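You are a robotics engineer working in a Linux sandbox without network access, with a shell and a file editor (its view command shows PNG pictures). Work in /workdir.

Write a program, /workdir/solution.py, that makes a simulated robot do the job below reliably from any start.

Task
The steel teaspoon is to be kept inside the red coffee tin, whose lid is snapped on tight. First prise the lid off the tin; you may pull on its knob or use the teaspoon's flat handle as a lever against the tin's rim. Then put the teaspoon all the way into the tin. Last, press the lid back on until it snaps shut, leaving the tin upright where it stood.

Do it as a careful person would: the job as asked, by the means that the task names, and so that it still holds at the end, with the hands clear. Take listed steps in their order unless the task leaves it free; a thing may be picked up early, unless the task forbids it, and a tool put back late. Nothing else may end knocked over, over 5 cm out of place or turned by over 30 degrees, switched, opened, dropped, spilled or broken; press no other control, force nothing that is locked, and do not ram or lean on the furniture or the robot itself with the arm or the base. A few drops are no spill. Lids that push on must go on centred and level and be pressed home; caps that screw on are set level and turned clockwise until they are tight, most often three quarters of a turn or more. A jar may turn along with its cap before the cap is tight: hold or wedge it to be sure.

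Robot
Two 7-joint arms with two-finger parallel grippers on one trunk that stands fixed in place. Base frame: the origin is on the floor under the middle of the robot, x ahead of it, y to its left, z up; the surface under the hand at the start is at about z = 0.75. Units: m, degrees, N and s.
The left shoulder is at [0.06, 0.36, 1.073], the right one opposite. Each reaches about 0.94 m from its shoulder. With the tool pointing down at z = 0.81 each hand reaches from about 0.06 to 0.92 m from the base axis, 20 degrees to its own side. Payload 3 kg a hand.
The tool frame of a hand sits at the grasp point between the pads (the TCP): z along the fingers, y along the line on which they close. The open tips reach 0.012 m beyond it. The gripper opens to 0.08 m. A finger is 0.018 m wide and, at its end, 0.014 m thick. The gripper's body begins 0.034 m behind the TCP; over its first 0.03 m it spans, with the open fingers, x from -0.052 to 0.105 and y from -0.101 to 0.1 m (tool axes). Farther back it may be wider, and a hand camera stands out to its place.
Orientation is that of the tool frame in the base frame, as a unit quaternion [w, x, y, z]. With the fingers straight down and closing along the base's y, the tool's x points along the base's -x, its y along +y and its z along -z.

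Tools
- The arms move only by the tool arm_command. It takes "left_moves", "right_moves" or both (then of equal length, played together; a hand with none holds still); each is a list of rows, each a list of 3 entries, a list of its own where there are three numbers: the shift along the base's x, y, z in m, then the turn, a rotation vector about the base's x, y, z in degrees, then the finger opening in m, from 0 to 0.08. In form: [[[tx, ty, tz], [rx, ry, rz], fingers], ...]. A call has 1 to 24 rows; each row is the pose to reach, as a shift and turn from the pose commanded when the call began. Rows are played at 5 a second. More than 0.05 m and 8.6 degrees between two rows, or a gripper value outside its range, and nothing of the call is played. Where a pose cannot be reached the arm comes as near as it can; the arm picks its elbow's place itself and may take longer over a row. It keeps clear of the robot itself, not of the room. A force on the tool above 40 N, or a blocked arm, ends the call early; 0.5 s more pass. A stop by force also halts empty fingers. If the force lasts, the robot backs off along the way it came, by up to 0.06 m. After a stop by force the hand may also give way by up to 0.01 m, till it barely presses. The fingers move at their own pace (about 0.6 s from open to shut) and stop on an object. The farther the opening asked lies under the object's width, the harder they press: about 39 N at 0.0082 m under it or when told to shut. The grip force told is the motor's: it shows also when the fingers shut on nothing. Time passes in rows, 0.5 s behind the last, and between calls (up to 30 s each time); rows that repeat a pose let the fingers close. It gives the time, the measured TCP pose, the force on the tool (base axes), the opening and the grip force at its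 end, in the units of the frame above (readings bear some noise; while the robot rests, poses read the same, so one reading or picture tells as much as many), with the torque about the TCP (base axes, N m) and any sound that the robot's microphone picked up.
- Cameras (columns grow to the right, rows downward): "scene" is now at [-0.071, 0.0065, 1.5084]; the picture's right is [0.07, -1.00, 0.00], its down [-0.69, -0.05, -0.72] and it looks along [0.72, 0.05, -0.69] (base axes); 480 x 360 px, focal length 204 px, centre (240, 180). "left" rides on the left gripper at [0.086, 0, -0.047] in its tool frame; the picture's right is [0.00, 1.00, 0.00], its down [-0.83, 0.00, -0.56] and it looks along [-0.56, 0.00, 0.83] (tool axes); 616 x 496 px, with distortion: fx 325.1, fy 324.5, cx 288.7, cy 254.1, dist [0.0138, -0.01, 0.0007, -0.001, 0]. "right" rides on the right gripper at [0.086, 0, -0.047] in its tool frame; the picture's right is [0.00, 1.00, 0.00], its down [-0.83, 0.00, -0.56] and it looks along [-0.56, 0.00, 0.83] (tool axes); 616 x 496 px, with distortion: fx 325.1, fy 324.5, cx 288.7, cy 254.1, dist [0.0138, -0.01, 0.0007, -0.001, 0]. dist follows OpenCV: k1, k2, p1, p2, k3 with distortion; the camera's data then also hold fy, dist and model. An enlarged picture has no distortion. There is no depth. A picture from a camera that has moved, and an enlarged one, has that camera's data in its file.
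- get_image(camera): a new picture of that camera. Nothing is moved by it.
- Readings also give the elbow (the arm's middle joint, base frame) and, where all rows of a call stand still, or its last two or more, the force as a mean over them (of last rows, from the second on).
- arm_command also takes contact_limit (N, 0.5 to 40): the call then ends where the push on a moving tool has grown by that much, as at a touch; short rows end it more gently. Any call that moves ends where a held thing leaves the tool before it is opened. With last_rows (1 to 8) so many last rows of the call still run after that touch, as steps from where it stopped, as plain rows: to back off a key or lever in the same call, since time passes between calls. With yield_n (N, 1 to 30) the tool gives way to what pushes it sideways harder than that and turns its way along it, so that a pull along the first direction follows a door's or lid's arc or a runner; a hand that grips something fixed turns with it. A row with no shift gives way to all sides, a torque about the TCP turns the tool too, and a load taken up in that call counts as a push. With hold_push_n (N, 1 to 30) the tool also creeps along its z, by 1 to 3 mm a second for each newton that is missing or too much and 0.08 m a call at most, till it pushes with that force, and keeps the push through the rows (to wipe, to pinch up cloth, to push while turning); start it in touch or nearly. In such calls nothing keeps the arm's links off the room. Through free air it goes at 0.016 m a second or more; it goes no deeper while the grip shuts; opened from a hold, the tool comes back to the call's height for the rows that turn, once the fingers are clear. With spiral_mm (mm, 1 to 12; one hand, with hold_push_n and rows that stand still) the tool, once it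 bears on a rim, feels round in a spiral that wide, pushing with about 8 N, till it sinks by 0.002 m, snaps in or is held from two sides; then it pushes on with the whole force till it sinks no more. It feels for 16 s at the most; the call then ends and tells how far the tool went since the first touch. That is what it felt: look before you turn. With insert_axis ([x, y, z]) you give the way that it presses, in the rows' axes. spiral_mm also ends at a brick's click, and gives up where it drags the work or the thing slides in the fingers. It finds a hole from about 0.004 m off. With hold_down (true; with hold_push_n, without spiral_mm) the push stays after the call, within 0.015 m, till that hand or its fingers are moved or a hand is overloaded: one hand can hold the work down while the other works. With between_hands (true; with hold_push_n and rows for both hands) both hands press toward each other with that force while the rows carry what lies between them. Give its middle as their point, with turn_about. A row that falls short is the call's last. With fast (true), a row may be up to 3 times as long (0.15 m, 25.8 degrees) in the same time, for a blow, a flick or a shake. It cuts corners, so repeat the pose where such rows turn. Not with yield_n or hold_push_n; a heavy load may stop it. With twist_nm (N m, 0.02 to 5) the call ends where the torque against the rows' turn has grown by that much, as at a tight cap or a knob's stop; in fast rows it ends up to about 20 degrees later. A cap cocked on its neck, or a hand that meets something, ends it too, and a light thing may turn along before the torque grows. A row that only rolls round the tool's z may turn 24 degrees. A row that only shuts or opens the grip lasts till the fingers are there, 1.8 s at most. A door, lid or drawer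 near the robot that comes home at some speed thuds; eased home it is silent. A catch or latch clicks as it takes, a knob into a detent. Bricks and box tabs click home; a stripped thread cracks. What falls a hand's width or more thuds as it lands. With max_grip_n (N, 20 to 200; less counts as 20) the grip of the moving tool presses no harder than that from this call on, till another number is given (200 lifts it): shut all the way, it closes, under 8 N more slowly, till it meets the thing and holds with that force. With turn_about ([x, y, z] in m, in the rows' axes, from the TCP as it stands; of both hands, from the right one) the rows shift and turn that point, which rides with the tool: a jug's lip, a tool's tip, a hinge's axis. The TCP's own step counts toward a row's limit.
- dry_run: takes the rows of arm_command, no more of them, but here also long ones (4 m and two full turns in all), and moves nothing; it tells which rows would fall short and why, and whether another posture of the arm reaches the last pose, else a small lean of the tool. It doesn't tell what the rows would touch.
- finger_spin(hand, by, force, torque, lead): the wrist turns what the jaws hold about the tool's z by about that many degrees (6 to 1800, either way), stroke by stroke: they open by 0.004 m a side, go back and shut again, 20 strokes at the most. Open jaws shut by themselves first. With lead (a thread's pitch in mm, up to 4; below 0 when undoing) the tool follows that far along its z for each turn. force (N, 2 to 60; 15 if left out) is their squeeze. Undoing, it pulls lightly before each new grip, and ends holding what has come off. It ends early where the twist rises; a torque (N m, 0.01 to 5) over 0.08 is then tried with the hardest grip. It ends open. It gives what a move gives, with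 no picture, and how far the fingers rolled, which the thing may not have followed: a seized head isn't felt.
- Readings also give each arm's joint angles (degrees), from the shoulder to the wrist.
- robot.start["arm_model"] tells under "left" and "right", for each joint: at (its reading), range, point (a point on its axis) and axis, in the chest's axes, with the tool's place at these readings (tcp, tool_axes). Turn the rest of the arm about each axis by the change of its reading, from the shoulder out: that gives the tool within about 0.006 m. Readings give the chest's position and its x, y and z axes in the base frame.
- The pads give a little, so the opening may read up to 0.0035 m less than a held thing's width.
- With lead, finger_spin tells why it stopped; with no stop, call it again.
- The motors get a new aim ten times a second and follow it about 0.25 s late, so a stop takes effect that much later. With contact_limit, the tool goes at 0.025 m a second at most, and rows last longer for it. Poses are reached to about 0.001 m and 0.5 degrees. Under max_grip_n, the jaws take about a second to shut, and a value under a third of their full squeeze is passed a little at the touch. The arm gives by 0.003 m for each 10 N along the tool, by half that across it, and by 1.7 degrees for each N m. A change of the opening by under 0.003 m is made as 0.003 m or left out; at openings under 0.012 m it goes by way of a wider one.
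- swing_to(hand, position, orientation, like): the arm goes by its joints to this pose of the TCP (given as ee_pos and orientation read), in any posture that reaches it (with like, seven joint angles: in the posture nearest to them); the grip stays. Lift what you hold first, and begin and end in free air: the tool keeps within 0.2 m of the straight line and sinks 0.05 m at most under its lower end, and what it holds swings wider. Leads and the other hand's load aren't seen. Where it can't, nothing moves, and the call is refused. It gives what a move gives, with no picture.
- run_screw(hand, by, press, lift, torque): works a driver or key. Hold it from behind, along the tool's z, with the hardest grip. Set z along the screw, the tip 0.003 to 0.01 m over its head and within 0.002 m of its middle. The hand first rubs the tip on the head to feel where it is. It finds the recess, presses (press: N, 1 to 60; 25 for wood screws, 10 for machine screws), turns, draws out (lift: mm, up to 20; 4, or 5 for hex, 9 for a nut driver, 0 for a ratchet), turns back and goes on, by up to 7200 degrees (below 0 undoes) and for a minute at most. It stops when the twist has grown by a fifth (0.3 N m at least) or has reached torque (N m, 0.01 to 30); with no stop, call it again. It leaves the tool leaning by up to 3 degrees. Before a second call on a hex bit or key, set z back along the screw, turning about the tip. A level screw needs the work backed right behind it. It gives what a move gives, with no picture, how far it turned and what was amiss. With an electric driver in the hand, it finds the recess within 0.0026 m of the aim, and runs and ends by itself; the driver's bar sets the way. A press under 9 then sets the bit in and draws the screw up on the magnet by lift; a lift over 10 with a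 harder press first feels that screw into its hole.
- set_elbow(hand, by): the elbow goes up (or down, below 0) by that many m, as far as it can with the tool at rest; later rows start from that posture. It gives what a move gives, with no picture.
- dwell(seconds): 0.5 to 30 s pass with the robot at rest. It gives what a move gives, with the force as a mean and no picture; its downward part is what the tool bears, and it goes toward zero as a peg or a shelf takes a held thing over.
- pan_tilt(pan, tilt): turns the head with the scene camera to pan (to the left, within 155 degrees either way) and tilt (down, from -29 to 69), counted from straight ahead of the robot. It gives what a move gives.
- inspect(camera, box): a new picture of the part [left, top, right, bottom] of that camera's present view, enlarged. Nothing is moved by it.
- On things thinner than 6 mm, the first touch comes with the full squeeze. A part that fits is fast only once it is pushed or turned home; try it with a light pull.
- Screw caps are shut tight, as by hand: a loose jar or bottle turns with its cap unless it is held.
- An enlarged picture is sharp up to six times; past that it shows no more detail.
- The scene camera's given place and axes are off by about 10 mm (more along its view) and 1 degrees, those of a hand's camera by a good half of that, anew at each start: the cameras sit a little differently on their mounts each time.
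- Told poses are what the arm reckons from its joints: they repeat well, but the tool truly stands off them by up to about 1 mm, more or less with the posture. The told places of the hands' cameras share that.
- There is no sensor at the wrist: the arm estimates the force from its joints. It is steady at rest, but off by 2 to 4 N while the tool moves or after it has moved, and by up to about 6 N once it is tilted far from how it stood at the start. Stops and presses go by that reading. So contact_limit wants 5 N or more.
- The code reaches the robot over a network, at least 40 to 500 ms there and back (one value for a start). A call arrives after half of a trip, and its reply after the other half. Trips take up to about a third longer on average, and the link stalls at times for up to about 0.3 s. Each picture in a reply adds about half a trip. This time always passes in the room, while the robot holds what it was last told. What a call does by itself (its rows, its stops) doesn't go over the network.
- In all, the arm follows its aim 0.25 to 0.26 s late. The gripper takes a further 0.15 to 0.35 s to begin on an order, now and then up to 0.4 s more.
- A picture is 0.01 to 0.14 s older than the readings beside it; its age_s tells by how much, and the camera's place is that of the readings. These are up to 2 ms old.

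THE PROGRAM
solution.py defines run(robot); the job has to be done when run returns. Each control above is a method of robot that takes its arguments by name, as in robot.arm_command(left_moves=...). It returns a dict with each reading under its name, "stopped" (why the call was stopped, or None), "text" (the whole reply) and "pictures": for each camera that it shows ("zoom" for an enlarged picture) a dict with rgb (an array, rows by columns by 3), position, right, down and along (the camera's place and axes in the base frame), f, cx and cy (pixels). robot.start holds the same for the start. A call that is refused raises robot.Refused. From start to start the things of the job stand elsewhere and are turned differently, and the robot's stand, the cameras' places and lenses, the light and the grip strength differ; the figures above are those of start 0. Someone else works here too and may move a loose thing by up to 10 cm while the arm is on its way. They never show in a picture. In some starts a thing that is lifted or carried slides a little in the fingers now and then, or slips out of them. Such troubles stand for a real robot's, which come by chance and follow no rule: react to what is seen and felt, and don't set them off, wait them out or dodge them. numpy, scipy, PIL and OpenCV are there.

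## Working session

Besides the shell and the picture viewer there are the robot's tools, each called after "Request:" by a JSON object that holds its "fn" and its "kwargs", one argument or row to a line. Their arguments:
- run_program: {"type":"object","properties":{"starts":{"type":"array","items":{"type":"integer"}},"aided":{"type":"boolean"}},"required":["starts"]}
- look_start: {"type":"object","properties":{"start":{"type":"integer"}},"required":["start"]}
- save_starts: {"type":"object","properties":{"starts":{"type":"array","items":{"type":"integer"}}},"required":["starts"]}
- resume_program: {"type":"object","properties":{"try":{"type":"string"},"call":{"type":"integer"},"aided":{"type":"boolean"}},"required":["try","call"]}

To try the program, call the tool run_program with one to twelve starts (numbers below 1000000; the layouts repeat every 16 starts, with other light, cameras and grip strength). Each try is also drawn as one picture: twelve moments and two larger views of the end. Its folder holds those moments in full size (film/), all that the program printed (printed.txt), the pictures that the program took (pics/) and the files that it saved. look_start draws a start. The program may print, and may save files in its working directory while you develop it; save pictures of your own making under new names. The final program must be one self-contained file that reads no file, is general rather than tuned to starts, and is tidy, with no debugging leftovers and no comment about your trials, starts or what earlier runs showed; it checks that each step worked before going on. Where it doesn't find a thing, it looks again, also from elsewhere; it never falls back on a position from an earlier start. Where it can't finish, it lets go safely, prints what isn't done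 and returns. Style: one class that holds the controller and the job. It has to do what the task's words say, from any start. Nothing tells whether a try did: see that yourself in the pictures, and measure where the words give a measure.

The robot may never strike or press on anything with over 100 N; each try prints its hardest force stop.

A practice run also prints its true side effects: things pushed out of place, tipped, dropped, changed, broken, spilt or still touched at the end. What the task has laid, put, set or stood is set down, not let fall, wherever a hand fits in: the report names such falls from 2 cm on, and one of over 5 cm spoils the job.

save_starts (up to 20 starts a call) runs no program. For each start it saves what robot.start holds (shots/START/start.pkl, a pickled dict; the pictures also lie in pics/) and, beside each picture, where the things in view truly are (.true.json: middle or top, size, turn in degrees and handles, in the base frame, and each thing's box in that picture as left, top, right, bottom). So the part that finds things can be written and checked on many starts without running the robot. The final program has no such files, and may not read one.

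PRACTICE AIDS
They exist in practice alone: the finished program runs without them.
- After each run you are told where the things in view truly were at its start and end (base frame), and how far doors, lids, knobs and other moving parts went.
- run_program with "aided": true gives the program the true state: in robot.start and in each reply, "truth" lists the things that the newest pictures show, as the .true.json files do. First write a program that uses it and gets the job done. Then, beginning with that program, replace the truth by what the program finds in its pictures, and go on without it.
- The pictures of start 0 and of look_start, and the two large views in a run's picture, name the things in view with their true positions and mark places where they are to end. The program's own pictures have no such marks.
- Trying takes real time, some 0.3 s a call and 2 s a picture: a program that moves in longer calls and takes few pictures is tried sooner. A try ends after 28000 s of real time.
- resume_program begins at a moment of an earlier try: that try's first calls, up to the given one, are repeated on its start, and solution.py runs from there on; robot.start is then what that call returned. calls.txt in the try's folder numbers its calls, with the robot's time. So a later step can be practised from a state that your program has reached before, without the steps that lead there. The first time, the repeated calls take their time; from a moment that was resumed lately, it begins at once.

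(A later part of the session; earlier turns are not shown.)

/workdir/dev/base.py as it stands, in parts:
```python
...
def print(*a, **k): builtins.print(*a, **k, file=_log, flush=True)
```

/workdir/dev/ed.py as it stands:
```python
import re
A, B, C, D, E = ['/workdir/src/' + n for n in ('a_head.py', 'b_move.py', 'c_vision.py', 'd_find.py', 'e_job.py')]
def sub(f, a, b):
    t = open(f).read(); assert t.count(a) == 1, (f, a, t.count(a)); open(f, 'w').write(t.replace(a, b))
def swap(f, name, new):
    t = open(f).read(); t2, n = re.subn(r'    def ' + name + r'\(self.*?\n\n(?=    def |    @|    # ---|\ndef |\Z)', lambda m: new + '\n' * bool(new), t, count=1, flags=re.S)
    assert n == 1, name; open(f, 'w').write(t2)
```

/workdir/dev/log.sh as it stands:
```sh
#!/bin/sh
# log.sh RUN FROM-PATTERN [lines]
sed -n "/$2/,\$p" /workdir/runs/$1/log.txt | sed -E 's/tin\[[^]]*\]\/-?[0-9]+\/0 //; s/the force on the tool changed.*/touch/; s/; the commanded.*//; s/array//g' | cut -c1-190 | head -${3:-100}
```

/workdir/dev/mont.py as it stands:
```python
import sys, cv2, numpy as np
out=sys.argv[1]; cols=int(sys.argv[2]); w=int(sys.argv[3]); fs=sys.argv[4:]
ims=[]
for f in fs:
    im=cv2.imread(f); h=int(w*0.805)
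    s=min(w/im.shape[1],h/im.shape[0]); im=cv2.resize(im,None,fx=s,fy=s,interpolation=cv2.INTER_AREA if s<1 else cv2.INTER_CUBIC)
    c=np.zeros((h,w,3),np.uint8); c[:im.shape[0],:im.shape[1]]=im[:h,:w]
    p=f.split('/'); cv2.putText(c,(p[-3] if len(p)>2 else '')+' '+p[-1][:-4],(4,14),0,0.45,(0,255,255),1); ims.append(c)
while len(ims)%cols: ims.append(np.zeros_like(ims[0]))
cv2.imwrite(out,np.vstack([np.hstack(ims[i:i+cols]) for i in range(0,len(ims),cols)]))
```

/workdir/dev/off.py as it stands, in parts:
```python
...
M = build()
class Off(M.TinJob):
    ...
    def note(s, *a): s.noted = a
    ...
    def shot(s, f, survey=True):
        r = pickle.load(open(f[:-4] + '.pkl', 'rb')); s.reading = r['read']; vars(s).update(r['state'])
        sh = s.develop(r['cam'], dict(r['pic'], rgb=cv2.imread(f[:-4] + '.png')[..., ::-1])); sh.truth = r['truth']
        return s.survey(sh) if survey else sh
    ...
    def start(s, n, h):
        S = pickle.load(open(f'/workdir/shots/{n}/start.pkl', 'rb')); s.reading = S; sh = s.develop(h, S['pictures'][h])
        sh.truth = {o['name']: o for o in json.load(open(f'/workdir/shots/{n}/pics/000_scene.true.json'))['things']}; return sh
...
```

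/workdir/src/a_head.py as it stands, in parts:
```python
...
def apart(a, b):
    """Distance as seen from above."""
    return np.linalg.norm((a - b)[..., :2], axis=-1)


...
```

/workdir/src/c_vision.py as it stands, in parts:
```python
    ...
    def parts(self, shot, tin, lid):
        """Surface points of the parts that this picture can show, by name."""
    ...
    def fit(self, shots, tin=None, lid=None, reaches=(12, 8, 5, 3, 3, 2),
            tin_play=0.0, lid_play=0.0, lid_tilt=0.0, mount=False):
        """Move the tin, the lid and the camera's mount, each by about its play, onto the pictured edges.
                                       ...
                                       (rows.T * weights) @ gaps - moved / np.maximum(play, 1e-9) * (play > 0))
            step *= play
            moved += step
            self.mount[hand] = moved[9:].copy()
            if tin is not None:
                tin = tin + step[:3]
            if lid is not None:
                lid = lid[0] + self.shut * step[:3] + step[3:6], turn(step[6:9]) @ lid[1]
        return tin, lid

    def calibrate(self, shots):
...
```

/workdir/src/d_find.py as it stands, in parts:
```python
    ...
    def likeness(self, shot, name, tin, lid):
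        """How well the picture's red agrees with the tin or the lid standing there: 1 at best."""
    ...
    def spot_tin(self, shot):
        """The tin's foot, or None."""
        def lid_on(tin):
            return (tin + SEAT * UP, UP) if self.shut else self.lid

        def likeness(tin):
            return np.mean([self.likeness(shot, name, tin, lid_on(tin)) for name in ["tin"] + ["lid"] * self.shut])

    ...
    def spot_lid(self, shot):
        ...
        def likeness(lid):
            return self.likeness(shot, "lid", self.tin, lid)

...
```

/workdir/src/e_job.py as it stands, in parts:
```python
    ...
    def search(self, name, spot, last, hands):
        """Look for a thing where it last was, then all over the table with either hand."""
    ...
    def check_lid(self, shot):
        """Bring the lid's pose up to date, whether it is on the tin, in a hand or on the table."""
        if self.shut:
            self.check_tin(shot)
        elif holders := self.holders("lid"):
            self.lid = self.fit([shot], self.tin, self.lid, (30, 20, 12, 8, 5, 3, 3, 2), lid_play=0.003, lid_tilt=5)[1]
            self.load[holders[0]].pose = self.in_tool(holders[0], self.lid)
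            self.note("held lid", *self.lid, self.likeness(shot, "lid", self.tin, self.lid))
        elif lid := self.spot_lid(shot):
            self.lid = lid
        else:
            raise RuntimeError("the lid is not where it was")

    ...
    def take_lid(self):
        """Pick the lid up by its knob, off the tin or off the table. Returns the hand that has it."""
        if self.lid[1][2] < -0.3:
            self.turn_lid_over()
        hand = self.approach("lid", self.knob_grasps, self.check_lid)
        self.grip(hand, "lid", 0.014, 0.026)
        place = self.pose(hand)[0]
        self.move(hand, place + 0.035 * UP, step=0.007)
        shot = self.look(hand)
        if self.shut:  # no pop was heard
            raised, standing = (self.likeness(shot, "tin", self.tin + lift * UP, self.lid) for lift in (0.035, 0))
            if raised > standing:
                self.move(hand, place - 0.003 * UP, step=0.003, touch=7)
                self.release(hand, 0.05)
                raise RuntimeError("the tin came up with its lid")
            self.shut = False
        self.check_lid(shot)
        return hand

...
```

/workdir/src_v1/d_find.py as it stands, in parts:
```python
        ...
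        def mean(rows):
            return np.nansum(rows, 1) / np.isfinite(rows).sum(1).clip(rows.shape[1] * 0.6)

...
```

```bash
cd /workdir; dev/log.sh 021_start32 . 28 | cut -c1-150; dev/log.sh 021_start37 . 20 | cut -c1-150;  grep -B6 -A2 '!!!' runs/021_start31/log.txt | cut -c1-150; python3 dev/mont.py my/m.png 3 500 runs/021_start32/s00[567].png runs/021_start37/s00[567].png
```

```text
  . shot 1 left #0 [0.589  0.3105 1.17  ] oon[0.803, 0.192, 0.757]/145/0 lid[0.844, -0.033, 0.893]/-160/0
  . shot 2 right #0 [ 0.5404 -0.1635  1.1242] oon[0.803, 0.192, 0.757]/145/0 lid[0.844, -0.033, 0.893]/-160/0
prepare t=0 #0
     . shot 3 left #2 [0.481  0.3598 1.123 ] oon[0.803, 0.192, 0.757]/145/0 lid[0.844, -0.033, 0.893]/-160/0
     . shot 4 right #4 [ 0.4802 -0.3601  1.1227] oon[0.803, 0.192, 0.757]/145/0 lid[0.844, -0.033, 0.893]/-160/0
     . spoon 0.9626 [  0.8075   0.1926 147.       1.    ]
stow_spoon t=4 #4
   open_tin t=4 #4
      search t=4 #4 tin
           . shot 5 right #6 [ 0.6927 -0.1119  1.0908] oon[0.803, 0.192, 0.757]/145/0 lid[0.844, -0.033, 0.893]/-160/0
           . tin [ 0.8443 -0.0318  0.75  ] 0.8861
      take_lid t=7 #6
         approach t=7 #6 lid
              . shot 6 right #8 [ 0.8447 -0.0318  0.9876] oon[0.803, 0.192, 0.757]/145/0 lid[0.844, -0.033, 0.893]/-160/0
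              . tin [ 0.8516 -0.0349  0.75  ] 0.7501
              . shot 7 right #11 [ 0.8516 -0.0351  0.9132] oon[0.803, 0.192, 0.757]/145/0 lid[0.844, -0.033, 0.893]/-160/0
              . tin [ 0.8431 -0.0334  0.75  ] 0.8905
              . again [-0.     -0.0002 -0.0003] [-0.0086  0.0016  0.    ]
              . shot 8 right #14 [ 0.843  -0.0333  0.9876] oon[0.803, 0.192, 0.757]/145/0 lid[0.844, -0.033, 0.893]/-160/0
              . tin [ 0.8717 -0.0664  0.75  ] 0.598
              . !!! the tin is not where it was ('left', ([0.4809, 0.3599, 1.1228]), 0.0399) ('right', ([ 0.843 , -0.0333,  0.9876]), 0.0502)
withdraw t=18 #14
stow_spoon t=21 #15
   open_tin t=21 #15
      search t=21 #15 tin
           . shot 9 right #17 [ 0.6888 -0.0996  1.0924] oon[0.803, 0.192, 0.757]/145/0 lid[0.844, -0.033, 0.893]/-160/0
      take_lid t=24 #17
         approach t=24 #17 lid
  . shot 1 left #0 [0.4857 0.1729 1.109 ] oon[0.558, 0.044, 0.757]/-100/0
  . shot 2 right #0 [ 0.4931 -0.228   1.1481] oon[0.558, 0.044, 0.757]/-100/0
prepare t=0 #0
     . shot 3 left #2 [0.4792 0.3606 1.123 ] oon[0.558, 0.044, 0.757]/-100/0
     . shot 4 right #4 [ 0.4795 -0.3599  1.1227] oon[0.558, 0.044, 0.757]/-100/0
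     . spoon 0.9987 [  0.5559   0.0437 -99.5      1.    ]
stow_spoon t=3 #4
   open_tin t=3 #4
      search t=3 #4 tin
           . shot 5 right #6 [ 0.6941 -0.1115  1.0908] oon[0.558, 0.044, 0.757]/-100/0 lid[0.857, -0.034, 0.893]/-65/0
           . tin [ 0.8562 -0.0317  0.75  ] 0.878
      take_lid t=6 #6
         approach t=6 #6 lid
              . shot 6 right #8 [ 0.8554 -0.0316  0.9878] oon[0.558, 0.044, 0.757]/-100/0 lid[0.857, -0.034, 0.893]/-65/0
              . tin [ 0.8557 -0.0334  0.75  ] 0.46
              . !!! the tin is not where it was ('left', ([0.4799, 0.3604, 1.1229]), 0.04) ('right', ([ 0.8554, -0.0316,  0.9878]), 0.0499)
withdraw t=9 #8
stow_spoon t=13 #9
   open_tin t=13 #9
      search t=13 #9 tin
           . shot 6 right #8 [ 0.4497 -0.1032  1.0884] tin[0.639, -0.115, 0.817]/154/0 oon[0.513, 0.065, 0.757]/96/0 lid[0.639, -0.115, 0.893]/154/0
           . tin [ 0.642  -0.1129  0.75  ] 0.9169
      take_lid t=10 #8
         approach t=10 #8 lid
              . shot 7 right #10 [ 0.6423 -0.1124  0.9893] tin[0.639, -0.115, 0.817]/154/0 oon[0.513, 0.065, 0.757]/96/0 lid[0.639, -0.115, 0.893]/154
              . tin [ 0.6402 -0.1145  0.75  ] 0.4754
              . !!! the tin is not where it was ('left', array([0.4798, 0.3608, 1.1233]), 0.04) ('right', array([ 0.6423, -0.1124,  0.9893]), 0.0501)
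withdraw t=12 #10
stow_spoon t=16 #11
```

View /workdir/my/m.png

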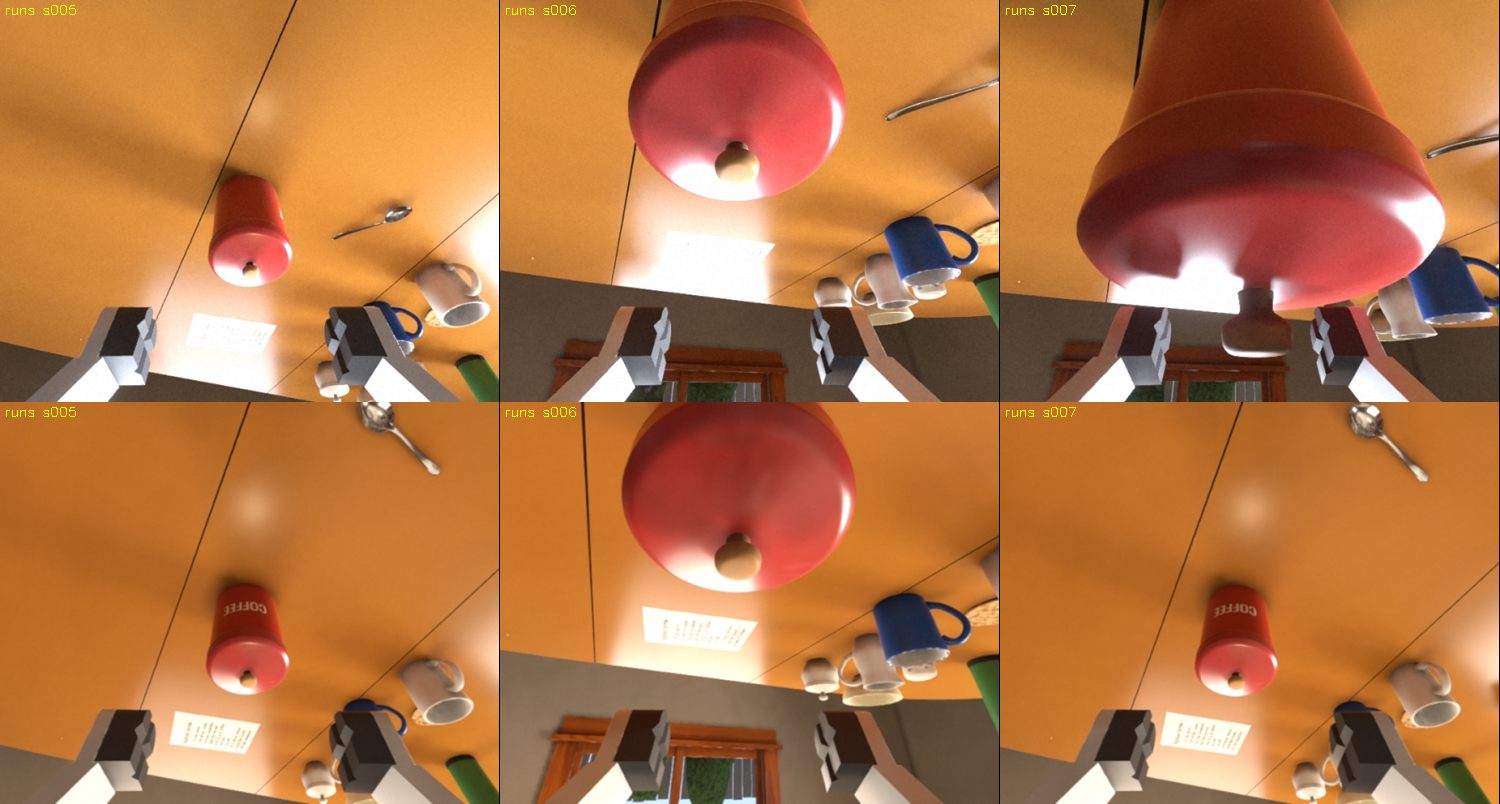

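```bash
cd /workdir/dev && cat > e6.py <<'EOF'
from ed import *
swap(D, 'likeness', '''    def likeness(self, shot, names, tin, lid):
        """How well the picture's red agrees with the named parts standing there: 1 at best."""
        polygons = {part: (self.polygon(shot, points) / 2).round().astype(np.int32)
                    for part, points in self.parts(shot, tin, lid).items()}
        red = shot.red[::2, ::2]
        labels = np.zeros(red.shape, np.uint8)  # 1 around the parts, 2 on them, 3 on the knob
        area = min(cv2.contourArea(polygons[name]) for name in names)
        cv2.polylines(labels, [polygons[name] for name in names], True, 1, int(np.clip(np.sqrt(area) / 4, 4, 30)))
        for part, polygon in polygons.items():
            cv2.fillConvexPoly(labels, polygon, 2 if part in names else 3 * (part == "knob" and "lid" in names))
        chosen = (labels > 0) & np.isfinite(red)
        counts = np.bincount(labels[chosen], minlength=4)
        redness = ((red[chosen] - 0.05) / 0.1).clip(0, 1)
        _, around, body, knob = np.bincount(labels[chosen], redness, 4) / counts.clip(1)
        if counts[2] < (0.4 if "lid" in names else 0.04) * area or counts[1] < 30:
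            return 0.0
        return body - around - max(knob - 0.5, 0)
''')
sub(D, '''return np.mean([self.likeness(shot, name, tin, lid_on(tin)) for name in ["tin"] + ["lid"] * self.shut])''', '''return self.likeness(shot, ["tin", "lid"] if self.shut else ["tin"], tin, lid_on(tin))''')
sub(D, 'self.likeness(shot, "lid", self.tin, lid)', 'self.likeness(shot, ["lid"], self.tin, lid)')
sub(E, 'self.likeness(shot, "lid", self.tin, self.lid)', 'self.likeness(shot, ["lid"], self.tin, self.lid)')
sub(E, 'self.likeness(shot, "tin", self.tin + lift', 'self.likeness(shot, ["tin"], self.tin + lift')
sub(D, '''            return tin
        known =''', '''            self.note("tin still", tin, likeness(tin))
            return tin
        known =''')
EOF
python3 e6.py; cat > t16.py <<'EOF'
from off import *
J = Off()
# shots on which spot_tin was called: after 'search ... tin', approach with shut, seat_lid, lower_spoon
for log in sorted(glob.glob(f'/workdir/runs/{sys.argv[1]}/log.txt')):
    stack = {}; out = []
    for l in open(log):
        d = (len(l) - len(l.lstrip())) // 3
        if not l.lstrip().startswith('.'): stack = {k: v for k, v in stack.items() if k < d}; stack[d] = l.split(); continue
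        m = re.search(r'\. shot (\d+)', l)
        top = stack.get(d - 1)
        if not m or not top: continue
        kind = 'S' if top[0] == 'search' and top[-1] == 'tin' else 'A' if top[0] == 'approach' and top[-1] == 'lid' else 'T' if top[0] == 'seat_lid' else 'L' if top[0] == 'lower_spoon' else None
        if not kind: continue
        sh = J.shot(log[:-7] + f's{int(m[1]):03d}.png')
        if kind == 'A' and not J.shut: continue
        if kind == 'T': J.lid = J.fit([sh], J.tin, J.lid, (30, 20, 12, 8, 5, 3, 3, 2), lid_play=0.003, lid_tilt=5)[1]
        T = sh.truth.get('red coffee tin'); J.noted = None
        t = J.spot_tin(sh); sc = J.noted[2]
        out.append(f"{kind}{m[1]}:{sc:.2f}" + ('/--' if t is None else f"/{M.apart(t, np.array(T['centre'])) * 1000:.0f}" if T else ''))
    print(log.split('/')[-2], ' '.join(out))
EOF
python3 t16.py '0[12][124]_*'
```

```text
011_start7 S5:0.95/1 S6:0.91/3 A7:0.95/1 A8:0.92/0 L14:0.94/1 S16:0.90/2 T21:0.91/1 T22:0.92/1 S23:0.93/2
012_start16 S5:0.88/3 A6:0.91/2 A7:0.89/2 L14:0.94/3 S16:0.95/3 T21:0.97/2 T22:0.96/1 S23:0.87/2
012_start17 S5:0.89/4 A6:0.92/2 A7:0.89/1 L14:0.94/1 S16:0.94/3 T21:0.95/1 T22:0.95/1 S23:0.88/5
012_start18 S5:0.91/2 A6:0.91/1 A7:0.91/1
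012_start19 S5:0.92/1 A6:0.98/1 A7:0.94/1 S9:0.92/1 A10:0.97/1 A11:0.94/0 L18:0.95/1 S20:0.90/1 T25:0.92/0 T26:0.91/1 S27:0.93/1
012_start20 S5:0.90/1 A6:0.96/1 A7:0.94/1 S15:0.94/1 T20:0.92/1 T21:0.93/1 S22:0.90/2
012_start21 S5:0.90/1 A6:0.94/1 A7:0.88/1 L18:0.91/1 S20:0.92/2 T25:0.92/1 T26:0.91/0 S27:0.90/1
012_start22 S5:0.89/0 A6:0.93/1 A7:0.91/1 L14:0.95/1 S16:0.94/2 T21:0.93/1 T22:0.94/1 S23:0.89/0
012_start24 S5:0.92/1 A6:0.97/1 A7:0.95/1 L14:0.93/1 S16:0.96/1 T21:0.95/0 T22:0.96/0 S23:0.90/2
014_start16 S5:0.88/3 A6:0.91/3 A7:0.89/2 S9:0.94/3 L16:0.96/3 S18:0.96/4 S22:0.94/3 T32:0.96/2 T33:0.95/2 S34:0.87/3
014_start23 S5:0.94/0 S6:0.93/0 A7:0.92/2 A8:0.90/1 S10:0.90/1 L15:0.94/2 S17:0.90/1 T27:0.90/1 T28:0.90/1 S29:0.91/2
014_start26 S5:0.94/3 A6:0.97/2 A7:0.93/2 S9:0.93/3 L17:0.96/1 S19:0.92/3 S25:0.94/3 T30:0.94/2 T31:0.95/2 S32:0.89/2
014_start30 S5:0.90/3 A6:0.96/2 A7:0.92/1 S9:0.92/4
021_start25 S5:0.89/2 A6:0.90/1 A7:0.89/1 S13:0.95/2 L18:0.96/1 S20:0.95/2 T25:0.95/1 T26:0.95/0 S27:0.86/1
021_start27 S5:0.93/1 A6:0.97/0 A7:0.92/1 S13:0.90/1 L18:0.94/1 S20:0.92/0 T25:0.92/1 T26:0.92/1 S27:0.92/2
021_start28 S5:0.92/3 S6:0.95/3 A7:0.95/3 A8:0.95/1 L14:0.94/1 S16:0.89/2 S21:0.90/2 T26:0.88/2 T27:0.91/1 S28:0.92/3
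021_start29 S5:0.89/1 A6:0.93/1 A7:0.93/0 S13:0.94/1 S18:0.94/1 L23:0.95/0 S25:0.95/1 T30:0.95/0 T31:0.96/0 S32:0.86/1
021_start31 S5:0.97/2 S6:0.90/4 A7:0.95/1 S8:0.95/1 A9:0.97/1 A10:0.93/1 L16:0.96/1 S18:0.90/1 T23:0.87/1 T24:0.88/1 S25:0.95/2
021_start32 S5:0.87/1 A6:0.91/1 A7:0.83/1 A8:0.90/0 S9:0.87/1 A10:0.92/1 S11:0.87/2 A12:0.91/1 A13:0.83/1 A14:0.89/0 S15:0.87/1 A16:0.92/1 S17:0.86/1 A18:0.91/3 S19:0.87/1 A20:0.91/1 A21:0.82/1 A22:0.87/0 S23:0.86/1 A24:0.92/1 S25:0.86/1 A26:0.92/3 S27:0.86/2 A28:0.91/1 A29:0.81/1 A30:0.88/0 S31:0.87/1 A32:0.91/2
021_start33 S5:0.89/1 A6:0.91/0 A7:0.89/0 L13:0.95/1 S15:0.94/1 T20:0.96/0 T21:0.96/0 S22:0.87/0
021_start34 S5:0.92/5 A6:0.96/2 A7:0.91/1 S13:0.93/3 S18:0.91/3 L23:0.93/2 S25:0.92/3 T30:0.90/2 T31:0.90/1 S32:0.90/5
021_start35 S5:0.95/1 A6:0.93/1 A7:0.92/1 S13:0.93/0 L18:0.95/0 S20:0.92/0 T25:0.87/1 T26:0.88/1 S27:0.93/1
021_start36 S5:0.90/3 A6:0.96/2 A7:0.93/1 S14:0.90/1 L19:0.93/1 S21:0.91/1 T26:0.91/1 T27:0.91/1 S28:0.90/3
021_start37 S5:0.86/2 A6:0.92/1 S7:0.86/2 A8:0.87/2 S9:0.87/2 A10:0.87/1 S11:0.86/2 A12:0.92/2 A13:0.88/1 A14:0.86/2 S15:0.87/3 A16:0.87/1 S17:0.87/2 A18:0.92/1 S19:0.86/2 A20:0.92/1 S21:0.86/2 A22:0.87/2 S23:0.86/2 A24:0.87/1 S25:0.86/2 A26:0.92/1 A27:0.92/1
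021_start38 S5:0.90/3 A6:0.94/1 A7:0.91/0 S9:0.95/2 S14:0.95/2 S19:0.94/2 S24:0.95/2 S29:0.94/2 L34:0.93/0 S36:0.94/2 T41:0.94/0 T42:0.94/0 S43:0.91/3
```

```bash
cd /workdir && for s in 25 27 29 34 35 36; do echo == $s; sed -n '/take_spoon/,/lower_spoon/p' runs/021_start$s/log.txt | grep -E 'shot.*left|!!!|still|stopped|\. spoon|again|width' | sed -E 's/tin\[[^]]*\]\/-?[0-9]+\/0 //; s/ lid\[.*//; s/array//g; s/^ *//; s/, 0.0[0-9]*\) \(.right.*//' | cut -c1-130; done
```

```text
== 25
. shot 10 left #23 [0.5751 0.0355 1.0899] oon[0.625, 0.001, 0.757]/-134/0
. spoon 0.9887 [   0.6252    0.003  -132.5       1.    ]
. shot 11 left #26 [0.6252 0.0027 0.8381] oon[0.625, 0.001, 0.757]/-134/0
. spoon 0.9995 [   0.6246   -0.0002 -134.        1.    ]
. shot 12 left #29 [ 0.6245 -0.0003  0.7634] oon[0.625, 0.001, 0.757]/-134/0
. still 0.0
. width 0.0049
. #32 stopped in row 14 (left hand): the held thing left the tool; the commanded pose is now the measured one
. !!! the spoon slipped out of the left hand ('left', ([0.6012, 0.0528, 0.8355])
. shot 15 left #41 [0.5493 0.0769 1.09  ] oon[0.632, 0.028, 0.757]/173/18
. spoon 0.9547 [  0.6335   0.0305 172.       1.    ]
. shot 16 left #44 [0.6339 0.0297 0.8393] oon[0.632, 0.028, 0.757]/173/18
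. spoon 0.981 [  0.6349   0.0292 172.       1.    ]
. shot 17 left #47 [0.6349 0.0289 0.7626] oon[0.632, 0.028, 0.757]/173/18
. still 0.0
. width 0.0049
. width 0.0023
== 27
. shot 10 left #23 [0.4645 0.0756 1.0907] oon[0.508, 0.042, 0.757]/123/0
. spoon 0.8672 [  0.5133   0.039  123.5      1.    ]
. shot 11 left #26 [0.5132 0.0394 0.8378] oon[0.483, 0.062, 0.757]/123/0
. spoon 0.986 [  0.4957   0.0505 124.       1.    ]
. shot 12 left #30 [0.496  0.0499 0.8389] oon[0.444, 0.092, 0.757]/123/13
. spoon 0.6527 [  0.4445   0.0882 -55.5     -1.    ]
. still 1.0
. !!! the spoon is not where it was ('left', ([0.496 , 0.0499, 0.8389])
. shot 15 left #39 [0.4472 0.0849 1.0896] oon[0.444, 0.092, 0.757]/123/13
. spoon 0.9665 [  0.4491   0.0895 125.5      1.    ]
. shot 16 left #42 [0.4493 0.0891 0.8387] oon[0.444, 0.092, 0.757]/123/13
. spoon 0.9935 [  0.4448   0.0905 125.5      1.    ]
. shot 17 left #45 [0.4442 0.09   0.7632] oon[0.444, 0.092, 0.757]/123/13
. still 0.3333
. width 0.0051
. width 0.0023
== 29
. shot 10 left #23 [0.5799 0.0977 1.0897] oon[0.633, 0.073, 0.757]/-91/0
. spoon 0.994 [  0.6331   0.0725 -91.5      1.    ]
. shot 11 left #26 [0.6329 0.0735 0.8455] oon[0.633, 0.073, 0.757]/-91/0
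. spoon 0.9641 [  0.636   0.074 -89.5     1.   ]
. shot 12 left #29 [0.6348 0.0739 0.771 ] oon[0.633, 0.073, 0.757]/-91/0
. still 0.0
. width 0.0018
. #32 stopped in row 16 (left hand): the held thing left the tool; the commanded pose is now the measured one
. !!! the spoon slipped out of the left hand ('left', ([0.6046, 0.0894, 0.8385])
. shot 15 left #41 [0.5559 0.1082 1.0897] oon[0.607, 0.022, 0.758]/-163/176
. spoon 0.9412 [   0.6101    0.0219 -165.       -1.    ]
. shot 16 left #45 [0.6099 0.0222 0.8383] oon[0.607, 0.022, 0.758]/-163/176
. spoon 0.8882 [   0.6127    0.0241 -163.       -1.    ]
. shot 17 left #48 [0.6123 0.0248 0.7628] oon[0.619, -0.054, 0.758]/-148/176
. still 0.7222
. !!! the spoon is not where it was ('left', ([0.6126, 0.024 , 0.8382])
. shot 20 left #58 [0.5613 0.0543 1.0895] oon[0.619, -0.054, 0.758]/-148/176
. spoon 0.9452 [   0.6199   -0.0551 -149.       -1.    ]
. shot 21 left #62 [ 0.6184 -0.0552  0.8418] oon[0.619, -0.054, 0.758]/-148/176
. spoon 0.9057 [   0.6244   -0.0531 -149.       -1.    ]
. shot 22 left #65 [ 0.6241 -0.0538  0.7672] oon[0.619, -0.054, 0.758]/-148/176
. still 0.0
. width 0.0056
. width 0.0024
== 34
. shot 10 left #23 [0.5073 0.143  1.0902] oon[0.559, 0.118, 0.757]/122/0
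. spoon 0.8473 [  0.5609   0.1156 123.       1.    ]
. shot 11 left #26 [0.5776 0.0899 0.8385] oon[0.559, 0.118, 0.757]/122/0
. spoon 0.9953 [  0.5606   0.115  122.5      1.    ]
. shot 12 left #29 [0.5763 0.0893 0.7626] oon[0.635, 0.132, 0.757]/120/18
. still 1.0
. !!! the spoon is not where it was ('left', ([0.5767, 0.0894, 0.8385])
. shot 15 left #39 [0.508  0.1424 1.0901] oon[0.635, 0.132, 0.757]/120/18
. spoon 0.9679 [  0.6364   0.1306 121.       1.    ]
. shot 16 left #42 [0.6361 0.1303 0.8379] oon[0.635, 0.132, 0.757]/120/18
. spoon 0.996 [  0.6361   0.1308 118.5      1.    ]
. shot 17 left #45 [0.6364 0.1312 0.7628] oon[0.635, 0.132, 0.757]/120/18
. still 0.037
. width 0.0051
. #48 stopped in row 4 (left hand): the held thing left the tool; the commanded pose is now the measured one
. !!! the spoon slipped out of the left hand ('left', ([0.6238, 0.1236, 0.8257])
. shot 20 left #57 [0.5682 0.1453 1.0906] oon[0.633, 0.109, 0.757]/116/18
. spoon 0.8839 [  0.6355   0.1068 114.5      1.    ]
. shot 21 left #60 [0.636  0.1071 0.8376] oon[0.633, 0.109, 0.757]/116/18
. spoon 0.997 [  0.6341   0.1075 114.5      1.    ]
. shot 22 left #63 [0.6349 0.1076 0.7629] oon[0.633, 0.109, 0.757]/116/18
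. still 0.0476
. width 0.0051
. width 0.0026
== 35
. shot 10 left #23 [0.5823 0.1169 1.0902] oon[0.638, 0.092, 0.757]/-22/0
. spoon 0.9995 [  0.6374   0.0921 -21.5      1.    ]
. shot 11 left #27 [0.6359 0.0921 0.838 ] oon[0.638, 0.092, 0.757]/-22/0
. spoon 1.0 [  0.6348   0.0921 -21.       1.    ]
. #29 stopped in row 7 (left hand): the force on the tool changed by as much as was asked; the commanded pose now lies on the row'
. shot 12 left #30 [0.6335 0.0921 0.7647] oon[0.647, 0.174, 0.757]/-14/13
. still 1.0
. !!! the spoon is not where it was ('left', ([0.6333, 0.0935, 0.8375])
. shot 15 left #41 [0.5802 0.1174 1.0904] oon[0.647, 0.174, 0.757]/-14/13
. spoon 0.9883 [  0.6455   0.1748 -13.       1.    ]
. shot 16 left #45 [0.6454 0.1746 0.8385] oon[0.647, 0.174, 0.757]/-14/13
. spoon 0.9885 [  0.6428   0.175  -12.       1.    ]
. shot 17 left #48 [0.6426 0.175  0.763 ] oon[0.647, 0.174, 0.757]/-14/13
. still 0.0
. width 0.005
. width 0.0022
== 36
. shot 10 left #23 [0.5387 0.1115 1.0898] oon[0.591, 0.087, 0.757]/78/0
. spoon 0.7479 [ 0.5922  0.083  76.5     1.    ]
. shot 11 left #25 [0.6928 0.1118 1.0901] oon[0.591, 0.087, 0.757]/78/0
. spoon 0.9999 [ 0.5926  0.0854 77.5     1.    ]
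. shot 12 left #28 [0.5917 0.0854 0.8382] oon[0.581, 0.071, 0.757]/78/0
. spoon 0.9971 [ 0.5872  0.08   78.5     1.    ]
. #30 stopped in row 6 (left hand): the force on the tool changed by as much as was asked; the commanded pose now lies on the row'
. shot 13 left #31 [0.5875 0.0803 0.7667] oon[0.56, 0.02, 0.773]/91/28
. still 1.0
. !!! the spoon is not where it was ('left', ([0.587 , 0.0798, 0.8369])
. shot 16 left #41 [0.5346 0.1073 1.0902] oon[0.558, 0.017, 0.757]/89/18
. spoon 0.8179 [ 0.5586  0.014  87.      1.    ]
. shot 17 left #44 [0.558  0.0132 0.8388] oon[0.558, 0.017, 0.757]/89/18
. spoon 0.965 [ 0.5596  0.0133 85.5     1.    ]
. shot 18 left #47 [0.5598 0.0139 0.7621] oon[0.559, 0.017, 0.757]/88/18
. still 0.0
. width 0.002
. width 0.0088
```

```bash
cd /workdir && dev/log.sh 021_start38 take_lid 150 | grep -v 'search\|open_tin\|stow_sp\|\. tin' | sed 's/^ *//' | cut -c1-160
```

```text
take_lid t=9 #6
approach t=9 #6 lid
. shot 6 right #8 [ 0.8225 -0.0184  0.9882] oon[0.544, 0.136, 0.757]/51/0 lid[0.821, -0.022, 0.893]/67/0
. shot 7 right #11 [ 0.8212 -0.0218  0.9145] oon[0.544, 0.136, 0.757]/51/0 lid[0.821, -0.022, 0.893]/67/0
grip t=16 #11 right lid 0.014 0.026
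. width 0.0195
. #13 heard: pop
. shot 8 right #14 [ 0.8213 -0.0211  0.9488] oon[0.544, 0.136, 0.757]/51/0 lid[0.821, -0.022, 0.928]/67/0
. held lid [ 0.8208 -0.0216  0.9063] [-0.0019 -0.0062  1.    ] 0.9276
set_down t=21 #14 right
. #15 stopped in row 14 (right hand): the held thing left the tool
. !!! the lid slipped out of the right hand ('left', ([0.4798, 0.3599, 1.1233]), 0.04) ('right', ([ 0.7001, -0.2202,  0.8047]), 0.0)
withdraw t=25 #15
. shot 9 right #19 [ 0.6815 -0.0837  1.0908] oon[0.544, 0.136, 0.757]/51/0 lid[0.709, -0.205, 0.772]/62/0
. shot 10 right #21 [ 0.6403 -0.2342  1.0905] oon[0.544, 0.136, 0.757]/51/0 lid[0.709, -0.205, 0.772]/62/0
. lid (([ 0.7111, -0.2028,  0.7511]), ([-0.0073, -0.0029,  1.    ])) 0.9258
take_spoon t=34 #21
. shot 11 left #24 [0.4899 0.1593 1.0898] oon[0.544, 0.136, 0.757]/51/0 lid[0.709, -0.205, 0.772]/62/0
. spoon 0.9745 [ 0.5441  0.1351 51.      1.    ]
approach t=39 #24 spoon
. shot 12 left #27 [0.5437 0.1349 0.8386] oon[0.544, 0.136, 0.757]/51/0 lid[0.709, -0.205, 0.772]/62/0
. spoon 0.9942 [ 0.5454  0.1382 50.5     1.    ]
. shot 13 left #30 [0.546  0.1381 0.7628] oon[0.544, 0.136, 0.757]/51/0 lid[0.709, -0.205, 0.772]/62/0
. still 0.0
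grip t=50 #30 left spoon 0.0006 0.0199
. width 0.0047
pass_spoon t=54 #32
. pass [0.58 0.1  0.85]
grip t=64 #36 right spoon 0.0006 0.012
. !!! the right hand did not get the spoon ('left', ([0.5803, 0.1005, 0.8506]), 0.0052) ('right', ([0.5806, 0.0505, 0.8852]), 0.0504)
. width 0.0504
withdraw t=70 #39
set_down t=74 #41 left
. #43 stopped in row 7 (left hand): touch
. shot 14 right #49 [ 0.6816 -0.0829  1.0903] oon[0.58, 0.101, 0.757]/91/0 lid[0.709, -0.205, 0.772]/62/0
. shot 15 right #51 [ 0.6515 -0.2173  1.0901] oon[0.58, 0.101, 0.757]/91/0 lid[0.709, -0.205, 0.772]/62/0
. lid (([ 0.7114, -0.2029,  0.7502]), ([-0.0046, -0.0031,  1.    ])) 0.9298
take_spoon t=91 #51
. shot 16 left #54 [0.526  0.1278 1.0899] oon[0.58, 0.101, 0.757]/91/0 lid[0.709, -0.205, 0.772]/62/0
. spoon 0.9392 [ 0.5816  0.099  90.      1.    ]
approach t=97 #54 spoon
. shot 17 left #57 [0.5817 0.0989 0.8382] oon[0.58, 0.101, 0.757]/91/0 lid[0.709, -0.205, 0.772]/62/0
. spoon 0.9938 [ 0.5806  0.1005 91.5     1.    ]
. shot 18 left #60 [0.5808 0.0998 0.7631] oon[0.667, 0.129, 0.757]/79/18 lid[0.709, -0.205, 0.772]/62/0
. still 1.0
. !!! the spoon is not where it was ('left', ([0.5802, 0.1014, 0.8385]), 0.0299) ('right', ([ 0.4806, -0.3595,  1.1224]), 0.0406)
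withdraw t=109 #61
. shot 19 right #65 [ 0.6808 -0.0828  1.0908] oon[0.667, 0.129, 0.757]/79/18 lid[0.709, -0.205, 0.772]/62/0
. shot 20 right #67 [ 0.6529 -0.2166  1.0893] oon[0.667, 0.129, 0.757]/79/18 lid[0.709, -0.205, 0.772]/62/0
. lid (([ 0.7112, -0.2026,  0.7505]), ([-0.004 , -0.01  ,  0.9999])) 0.9267
take_spoon t=118 #67
. shot 21 left #70 [0.5263 0.1269 1.0899] oon[0.667, 0.129, 0.757]/79/18 lid[0.709, -0.205, 0.772]/62/0
. spoon 0.8838 [ 0.6675  0.1278 78.      1.    ]
approach t=123 #70 spoon
. shot 22 left #73 [0.6675 0.1271 0.838 ] oon[0.667, 0.129, 0.757]/79/18 lid[0.709, -0.205, 0.772]/62/0
. spoon 0.989 [ 0.6675  0.1275 76.5     1.    ]
. shot 23 left #76 [0.6678 0.1279 0.7633] oon[0.667, 0.129, 0.757]/79/18 lid[0.709, -0.205, 0.772]/62/0
. still 0.0556
grip t=133 #76 left spoon 0.0006 0.0199
. width 0.0049
pass_spoon t=137 #78
. pass [0.58 0.1  0.85]
. #79 stopped in row 10 (left hand): the held thing left the tool
. !!! the spoon slipped out of the left hand ('left', ([0.5804, 0.0997, 0.8514]), 0.0) ('right', ([ 0.4801, -0.3605,  1.123 ]), 0.0406)
withdraw t=140 #79
. shot 24 right #83 [ 0.6814 -0.0831  1.0904] oon[0.545, 0.051, 0.758]/87/176 lid[0.709, -0.205, 0.772]/62/0
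. shot 25 right #85 [ 0.6517 -0.2174  1.0894] oon[0.545, 0.051, 0.758]/87/176 lid[0.709, -0.205, 0.772]/62/0
. lid (([ 0.7112, -0.2026,  0.7504]), ([-0.003 , -0.0069,  1.    ])) 0.9271
take_spoon t=150 #85
. shot 26 left #88 [0.5269 0.1171 1.0904] oon[0.545, 0.051, 0.758]/87/176 lid[0.709, -0.205, 0.772]/62/0
. spoon 0.8897 [ 0.547   0.0485 89.     -1.    ]
approach t=155 #88 spoon
. shot 27 left #91 [0.5465 0.0482 0.8382] oon[0.545, 0.051, 0.758]/87/176 lid[0.709, -0.205, 0.772]/62/0
. spoon 0.9032 [ 0.5464  0.0485 88.5    -1.    ]
. shot 28 left #94 [0.5466 0.0479 0.7633] oon[0.545, 0.051, 0.758]/87/176 lid[0.709, -0.205, 0.772]/62/0
. still 0.0
grip t=165 #94 left spoon 0.0006 0.0199
. width 0.0055
. #96 stopped in row 4 (left hand): the held thing left the tool
. !!! the spoon slipped out of the left hand ('left', ([0.5471, 0.049 , 0.8127]), 0.0) ('right', ([ 0.4809, -0.3592,  1.1232]), 0.0406)
withdraw t=169 #96
. shot 29 right #100 [ 0.6817 -0.0833  1.0899] oon[0.548, 0.046, 0.758]/90/176 lid[0.709, -0.205, 0.772]/62/0
. shot 30 right #102 [ 0.6521 -0.2161  1.0904] oon[0.548, 0.046, 0.758]/90/176 lid[0.709, -0.205, 0.772]/62/0
. lid (([ 0.7113, -0.2028,  0.7507]), ([-0.0059, -0.0062,  1.    ])) 0.9289
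take_spoon t=179 #102
. shot 31 left #105 [0.4971 0.0826 1.0901] oon[0.548, 0.046, 0.758]/90/176 lid[0.709, -0.205, 0.772]/62/0
. spoon 0.892 [ 0.549  0.04  95.     1.   ]
approach t=184 #105 spoon
. shot 32 left #108 [0.5486 0.0394 0.8379] oon[0.548, 0.046, 0.758]/90/176 lid[0.709, -0.205, 0.772]/62/0
. spoon 0.9098 [ 0.5486  0.0425 90.     -1.    ]
. shot 33 left #111 [0.5482 0.0427 0.7629] oon[0.548, 0.046, 0.758]/90/176 lid[0.709, -0.205, 0.772]/62/0
. still 0.0
grip t=194 #111 left spoon 0.0006 0.0199
. width 0.0055
pass_spoon t=198 #113
. pass [0.58 0.1  0.85]
grip t=214 #119 right spoon 0.0006 0.012
. width 0.0021
. unwind left [-73.0, -51.9, 55.9, 132.7, 41.1, 84.9, -35.3]
. unwound left [0.0, -24.5, -0.1, 136.0, 0.2, 68.3, -0.1]
lower_spoon t=229 #125
. shot 34 right #128 [ 0.7815 -0.0383  1.0416] oon[0.803, -0.036, 0.984]/22/90 lid[0.709, -0.205, 0.772]/62/0
. #131 stopped in row 10 (right hand): touch
. let go [0.0006 0.0008 0.0063]
. #134 heard: thud
. shot 35 right #137 [ 0.777  -0.0403  0.9853] oon[0.805, -0.034, 0.819]/42/76 lid[0.709, -0.205, 0.772]/62/0
. in tin 0.1234
close_tin t=256 #137
. shot 36 right #140 [ 0.681  -0.0839  1.0895] oon[0.805, -0.034, 0.819]/42/76 lid[0.709, -0.205, 0.772]/62/0
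. shot 37 right #142 [ 0.6535 -0.2174  1.0906] oon[0.805, -0.034, 0.819]/42/76 lid[0.709, -0.205, 0.772]/62/0
. lid (([ 0.7114, -0.2027,  0.7502]), ([-0.0025, -0.0113,  0.9999])) 0.9267
take_lid t=265 #142
approach t=265 #142 lid
. shot 38 right #145 [ 0.7117 -0.2034  0.8682] oon[0.805, -0.034, 0.819]/42/76 lid[0.709, -0.205, 0.772]/62/0
. lid (([ 0.7099, -0.2041,  0.7501]), ([-0.0182, -0.0109,  0.9998])) 0.9446
. shot 39 right #148 [ 0.7095 -0.2048  0.7925] oon[0.805, -0.034, 0.819]/42/76 lid[0.709, -0.205, 0.772]/62/0
. lid (([ 0.7093, -0.2046,  0.7496]), ([0.0296, 0.005 , 0.9995])) 0.8678
grip t=273 #148 right lid 0.014 0.026
. width 0.0195
. shot 40 right #151 [ 0.7094 -0.2044  0.8278] oon[0.805, -0.034, 0.819]/42/76 lid[0.709, -0.205, 0.803]/61/0
. held lid [ 0.7096 -0.2046  0.7817] [0.0091 0.001  1.    ] 0.9306
seat_lid t=278 #151
. shot 41 right #154 [ 0.8214 -0.0202  0.957 ] oon[0.805, -0.034, 0.819]/42/76 lid[0.822, -0.022, 0.932]/73/4
```

```bash
cd /workdir && grep -l thud runs/02*/log.txt runs/01[124]*/log.txt | while read f; do echo $f; grep -B2 thud $f | sed 's/^ *//' | cut -c1-100; done; grep -h "let go" runs/021*/log.txt; cat > solution.py <<'EOF'
import cv2, numpy as np
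def run(robot):
    def shot(n):
        for cam in ('right', 'left', 'scene'):
            r = robot.get_image(camera=cam); cv2.imwrite(f'{cam}{n}.png', r['pictures'][cam]['rgb'][..., ::-1])
            t = r.get('truth'); t = t.get('things', t) if isinstance(t, dict) else t
            if isinstance(t, dict): t = [o for v in t.values() for o in (v['things'] if isinstance(v, dict) else v)]
            print(n, cam, [(o['centre'], o['yaw'], o['tilt']) for o in t if o['name'] == 'teaspoon'])
    print(robot.start['text'])
    shot(0)
    r = robot.arm_command(right_moves=[[[0, 0, 0], [0, 0, 0], 0.0]] * 5); print(r['right_grip_width'])
    shot(1)
EOF
```

```text
runs/021_start34/log.txt
. #81 stopped in row 11 (right hand): the force on the tool changed by as much as was asked; the com
. let go [0.0001 0.0001 0.0057]
. #84 heard: thud
runs/021_start38/log.txt
. #131 stopped in row 10 (right hand): the force on the tool changed by as much as was asked; the co
. let go [0.0006 0.0008 0.0063]
. #134 heard: thud
runs/012_start16/log.txt
. #55 stopped in row 10 (right hand): the force on the tool changed by as much as was asked; the com
. let go [ 0.0003 -0.0001  0.0055]
. #58 heard: thud
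runs/014_start16/log.txt
. #71 stopped in row 12 (right hand): the force on the tool changed by as much as was asked; the com
. let go [ 0.0008 -0.0004  0.0046]
. #74 heard: thud
        . let go [0.0005 0.0001 0.0072]
        . let go [0.0008 0.0002 0.0058]
        . let go [0.0003 0.0001 0.0025]
        . let go [ 0.0003 -0.0004  0.0099]
        . let go [0.0002 0.0001 0.0036]
        . let go [-0.0005  0.0005  0.0108]
        . let go [0.0001 0.0001 0.0057]
        . let go [-0.0002 -0.0001  0.0069]
        . let go [0.     0.0005 0.0082]
        . let go [0.0006 0.0008 0.0063]
```

Request:
{"fn": "resume_program", "kwargs": {
  "try": "021_start38",
  "call": 36,
  "aided": true
}}

```text
start 38: the program ran to its end; ended at 68 s after 7 calls; force stops 0; side effects: teaspoon is still touched; picture: runs/022_start38/film.png
truly, at the start (base frame, m): red coffee tin middle [0.821, -0.022, 0.817], turned 67.0 degrees; teaspoon middle [0.544, 0.136, 0.757], turned 51.0 degrees; coffee tin lid middle [0.821, -0.022, 0.893], turned 67.0 degrees
truly, at the end (base frame, m): red coffee tin middle [0.821, -0.022, 0.817], turned 67.0 degrees; teaspoon middle [0.58, 0.087, 0.84], turned -97.0 degrees; coffee tin lid middle [0.709, -0.205, 0.772], turned 62.0 degrees
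truly, parts that move: gas knob turns from 0 (shut) to 120 (open) degrees: 0 at the start, 0 to 0 on the way, 0 at the end; igniter button slides from 0 (shut) to 4 (open) mm: -0 at the start, -0 to -0 on the way, -0 at the end
clock: 63.8
left_ee_pos: [0.5805, 0.1013, 0.85]
left_orientation: [0.274, 0.65, 0.655, -0.272]
left_contact_force: [-0.5, 0.7, 1.0]
left_moment: [0.1, -0.05, 0.07]
left_grip_width: 0.0052
left_grip_force: 39.2
left_joint angles: [-20.0, 32.4, 41.1, 124.9, 55.9, 28.1, -125.4]
left_elbow: [0.287, 0.3851, 1.3062]
right_ee_pos: [0.581, 0.0513, 0.8856]
right_orientation: [-0.002, -0.001, 0.902, 0.432]
right_contact_force: [-0.5, -1.2, 1.4]
right_moment: [0.1, -0.16, 0.16]
right_grip_width: 0.0502
right_grip_force: 0.1
right_joint angles: [12.4, 31.8, 22.3, 112.1, 75.1, 33.0, -35.4]
right_elbow: [0.2788, -0.28, 1.301]
right joints allow a turn about the tool's z of: [150.0, -260.0]
chest position: [0.0001, 0.0001, 1.0729]
chest axes: [[1.0, 0.0, -0.0001], [0.0, 1.0, -0.0001], [0.0001, 0.0001, 1.0]]
head pan, tilt: [21.1, 46.2]
0 right [([0.58, 0.087, 0.84], -100.0, 93)]
0 left [([0.58, 0.087, 0.84], -100.0, 93)]
0 scene [([0.58, 0.087, 0.84], -99.0, 93)]
0.0
1 right [([0.58, 0.087, 0.84], -97.0, 93)]
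1 left [([0.58, 0.087, 0.84], -97.0, 93)]
1 scene [([0.58, 0.087, 0.84], -97.0, 93)]
```

```bash
cd /workdir && python3 dev/mont.py my/m.png 2 616 runs/022_start38/right0.png runs/022_start38/left0.png runs/022_start38/right1.png runs/022_start38/scene0.png
```

```text
(no output)
```

View /workdir/my/m.png

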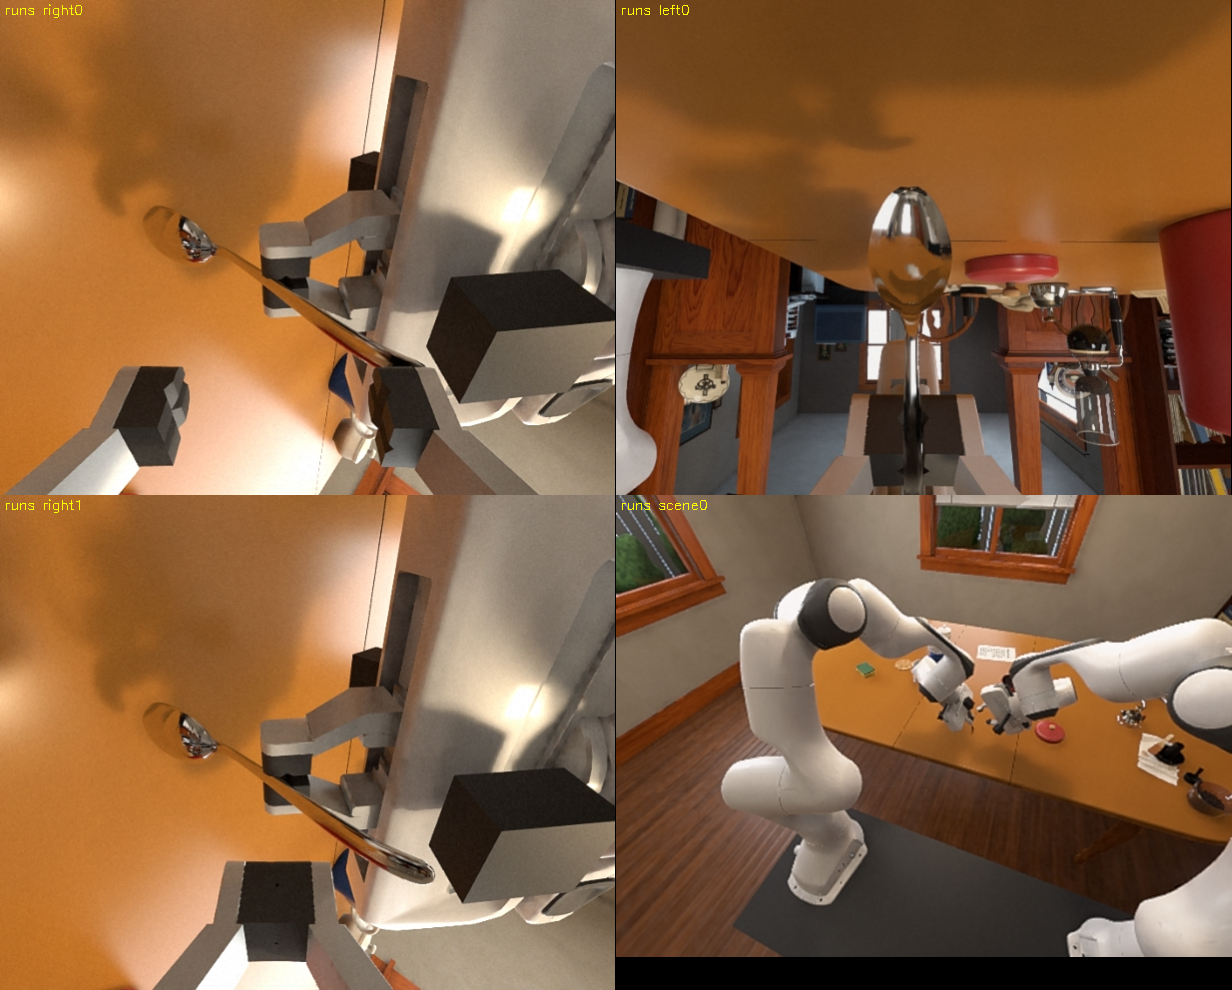

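```bash
cd /workdir && cat > solution.py <<'EOF'
import cv2, numpy as np
def run(robot):
    for cam in ('left',):
        r = robot.get_image(camera=cam); cv2.imwrite(f'{cam}.png', r['pictures'][cam]['rgb'][..., ::-1])
        t = r.get('truth'); t = t.get('things', t) if isinstance(t, dict) else t
        if isinstance(t, dict): t = [o for v in t.values() for o in (v['things'] if isinstance(v, dict) else v)]
        print(cam, [(o['centre'], o['yaw'], o['tilt']) for o in t if o['name'] == 'teaspoon'], robot.start['left_ee_pos'], robot.start['right_ee_pos'], robot.start['left_grip_width'])
EOF
```

```text
(no output)
```

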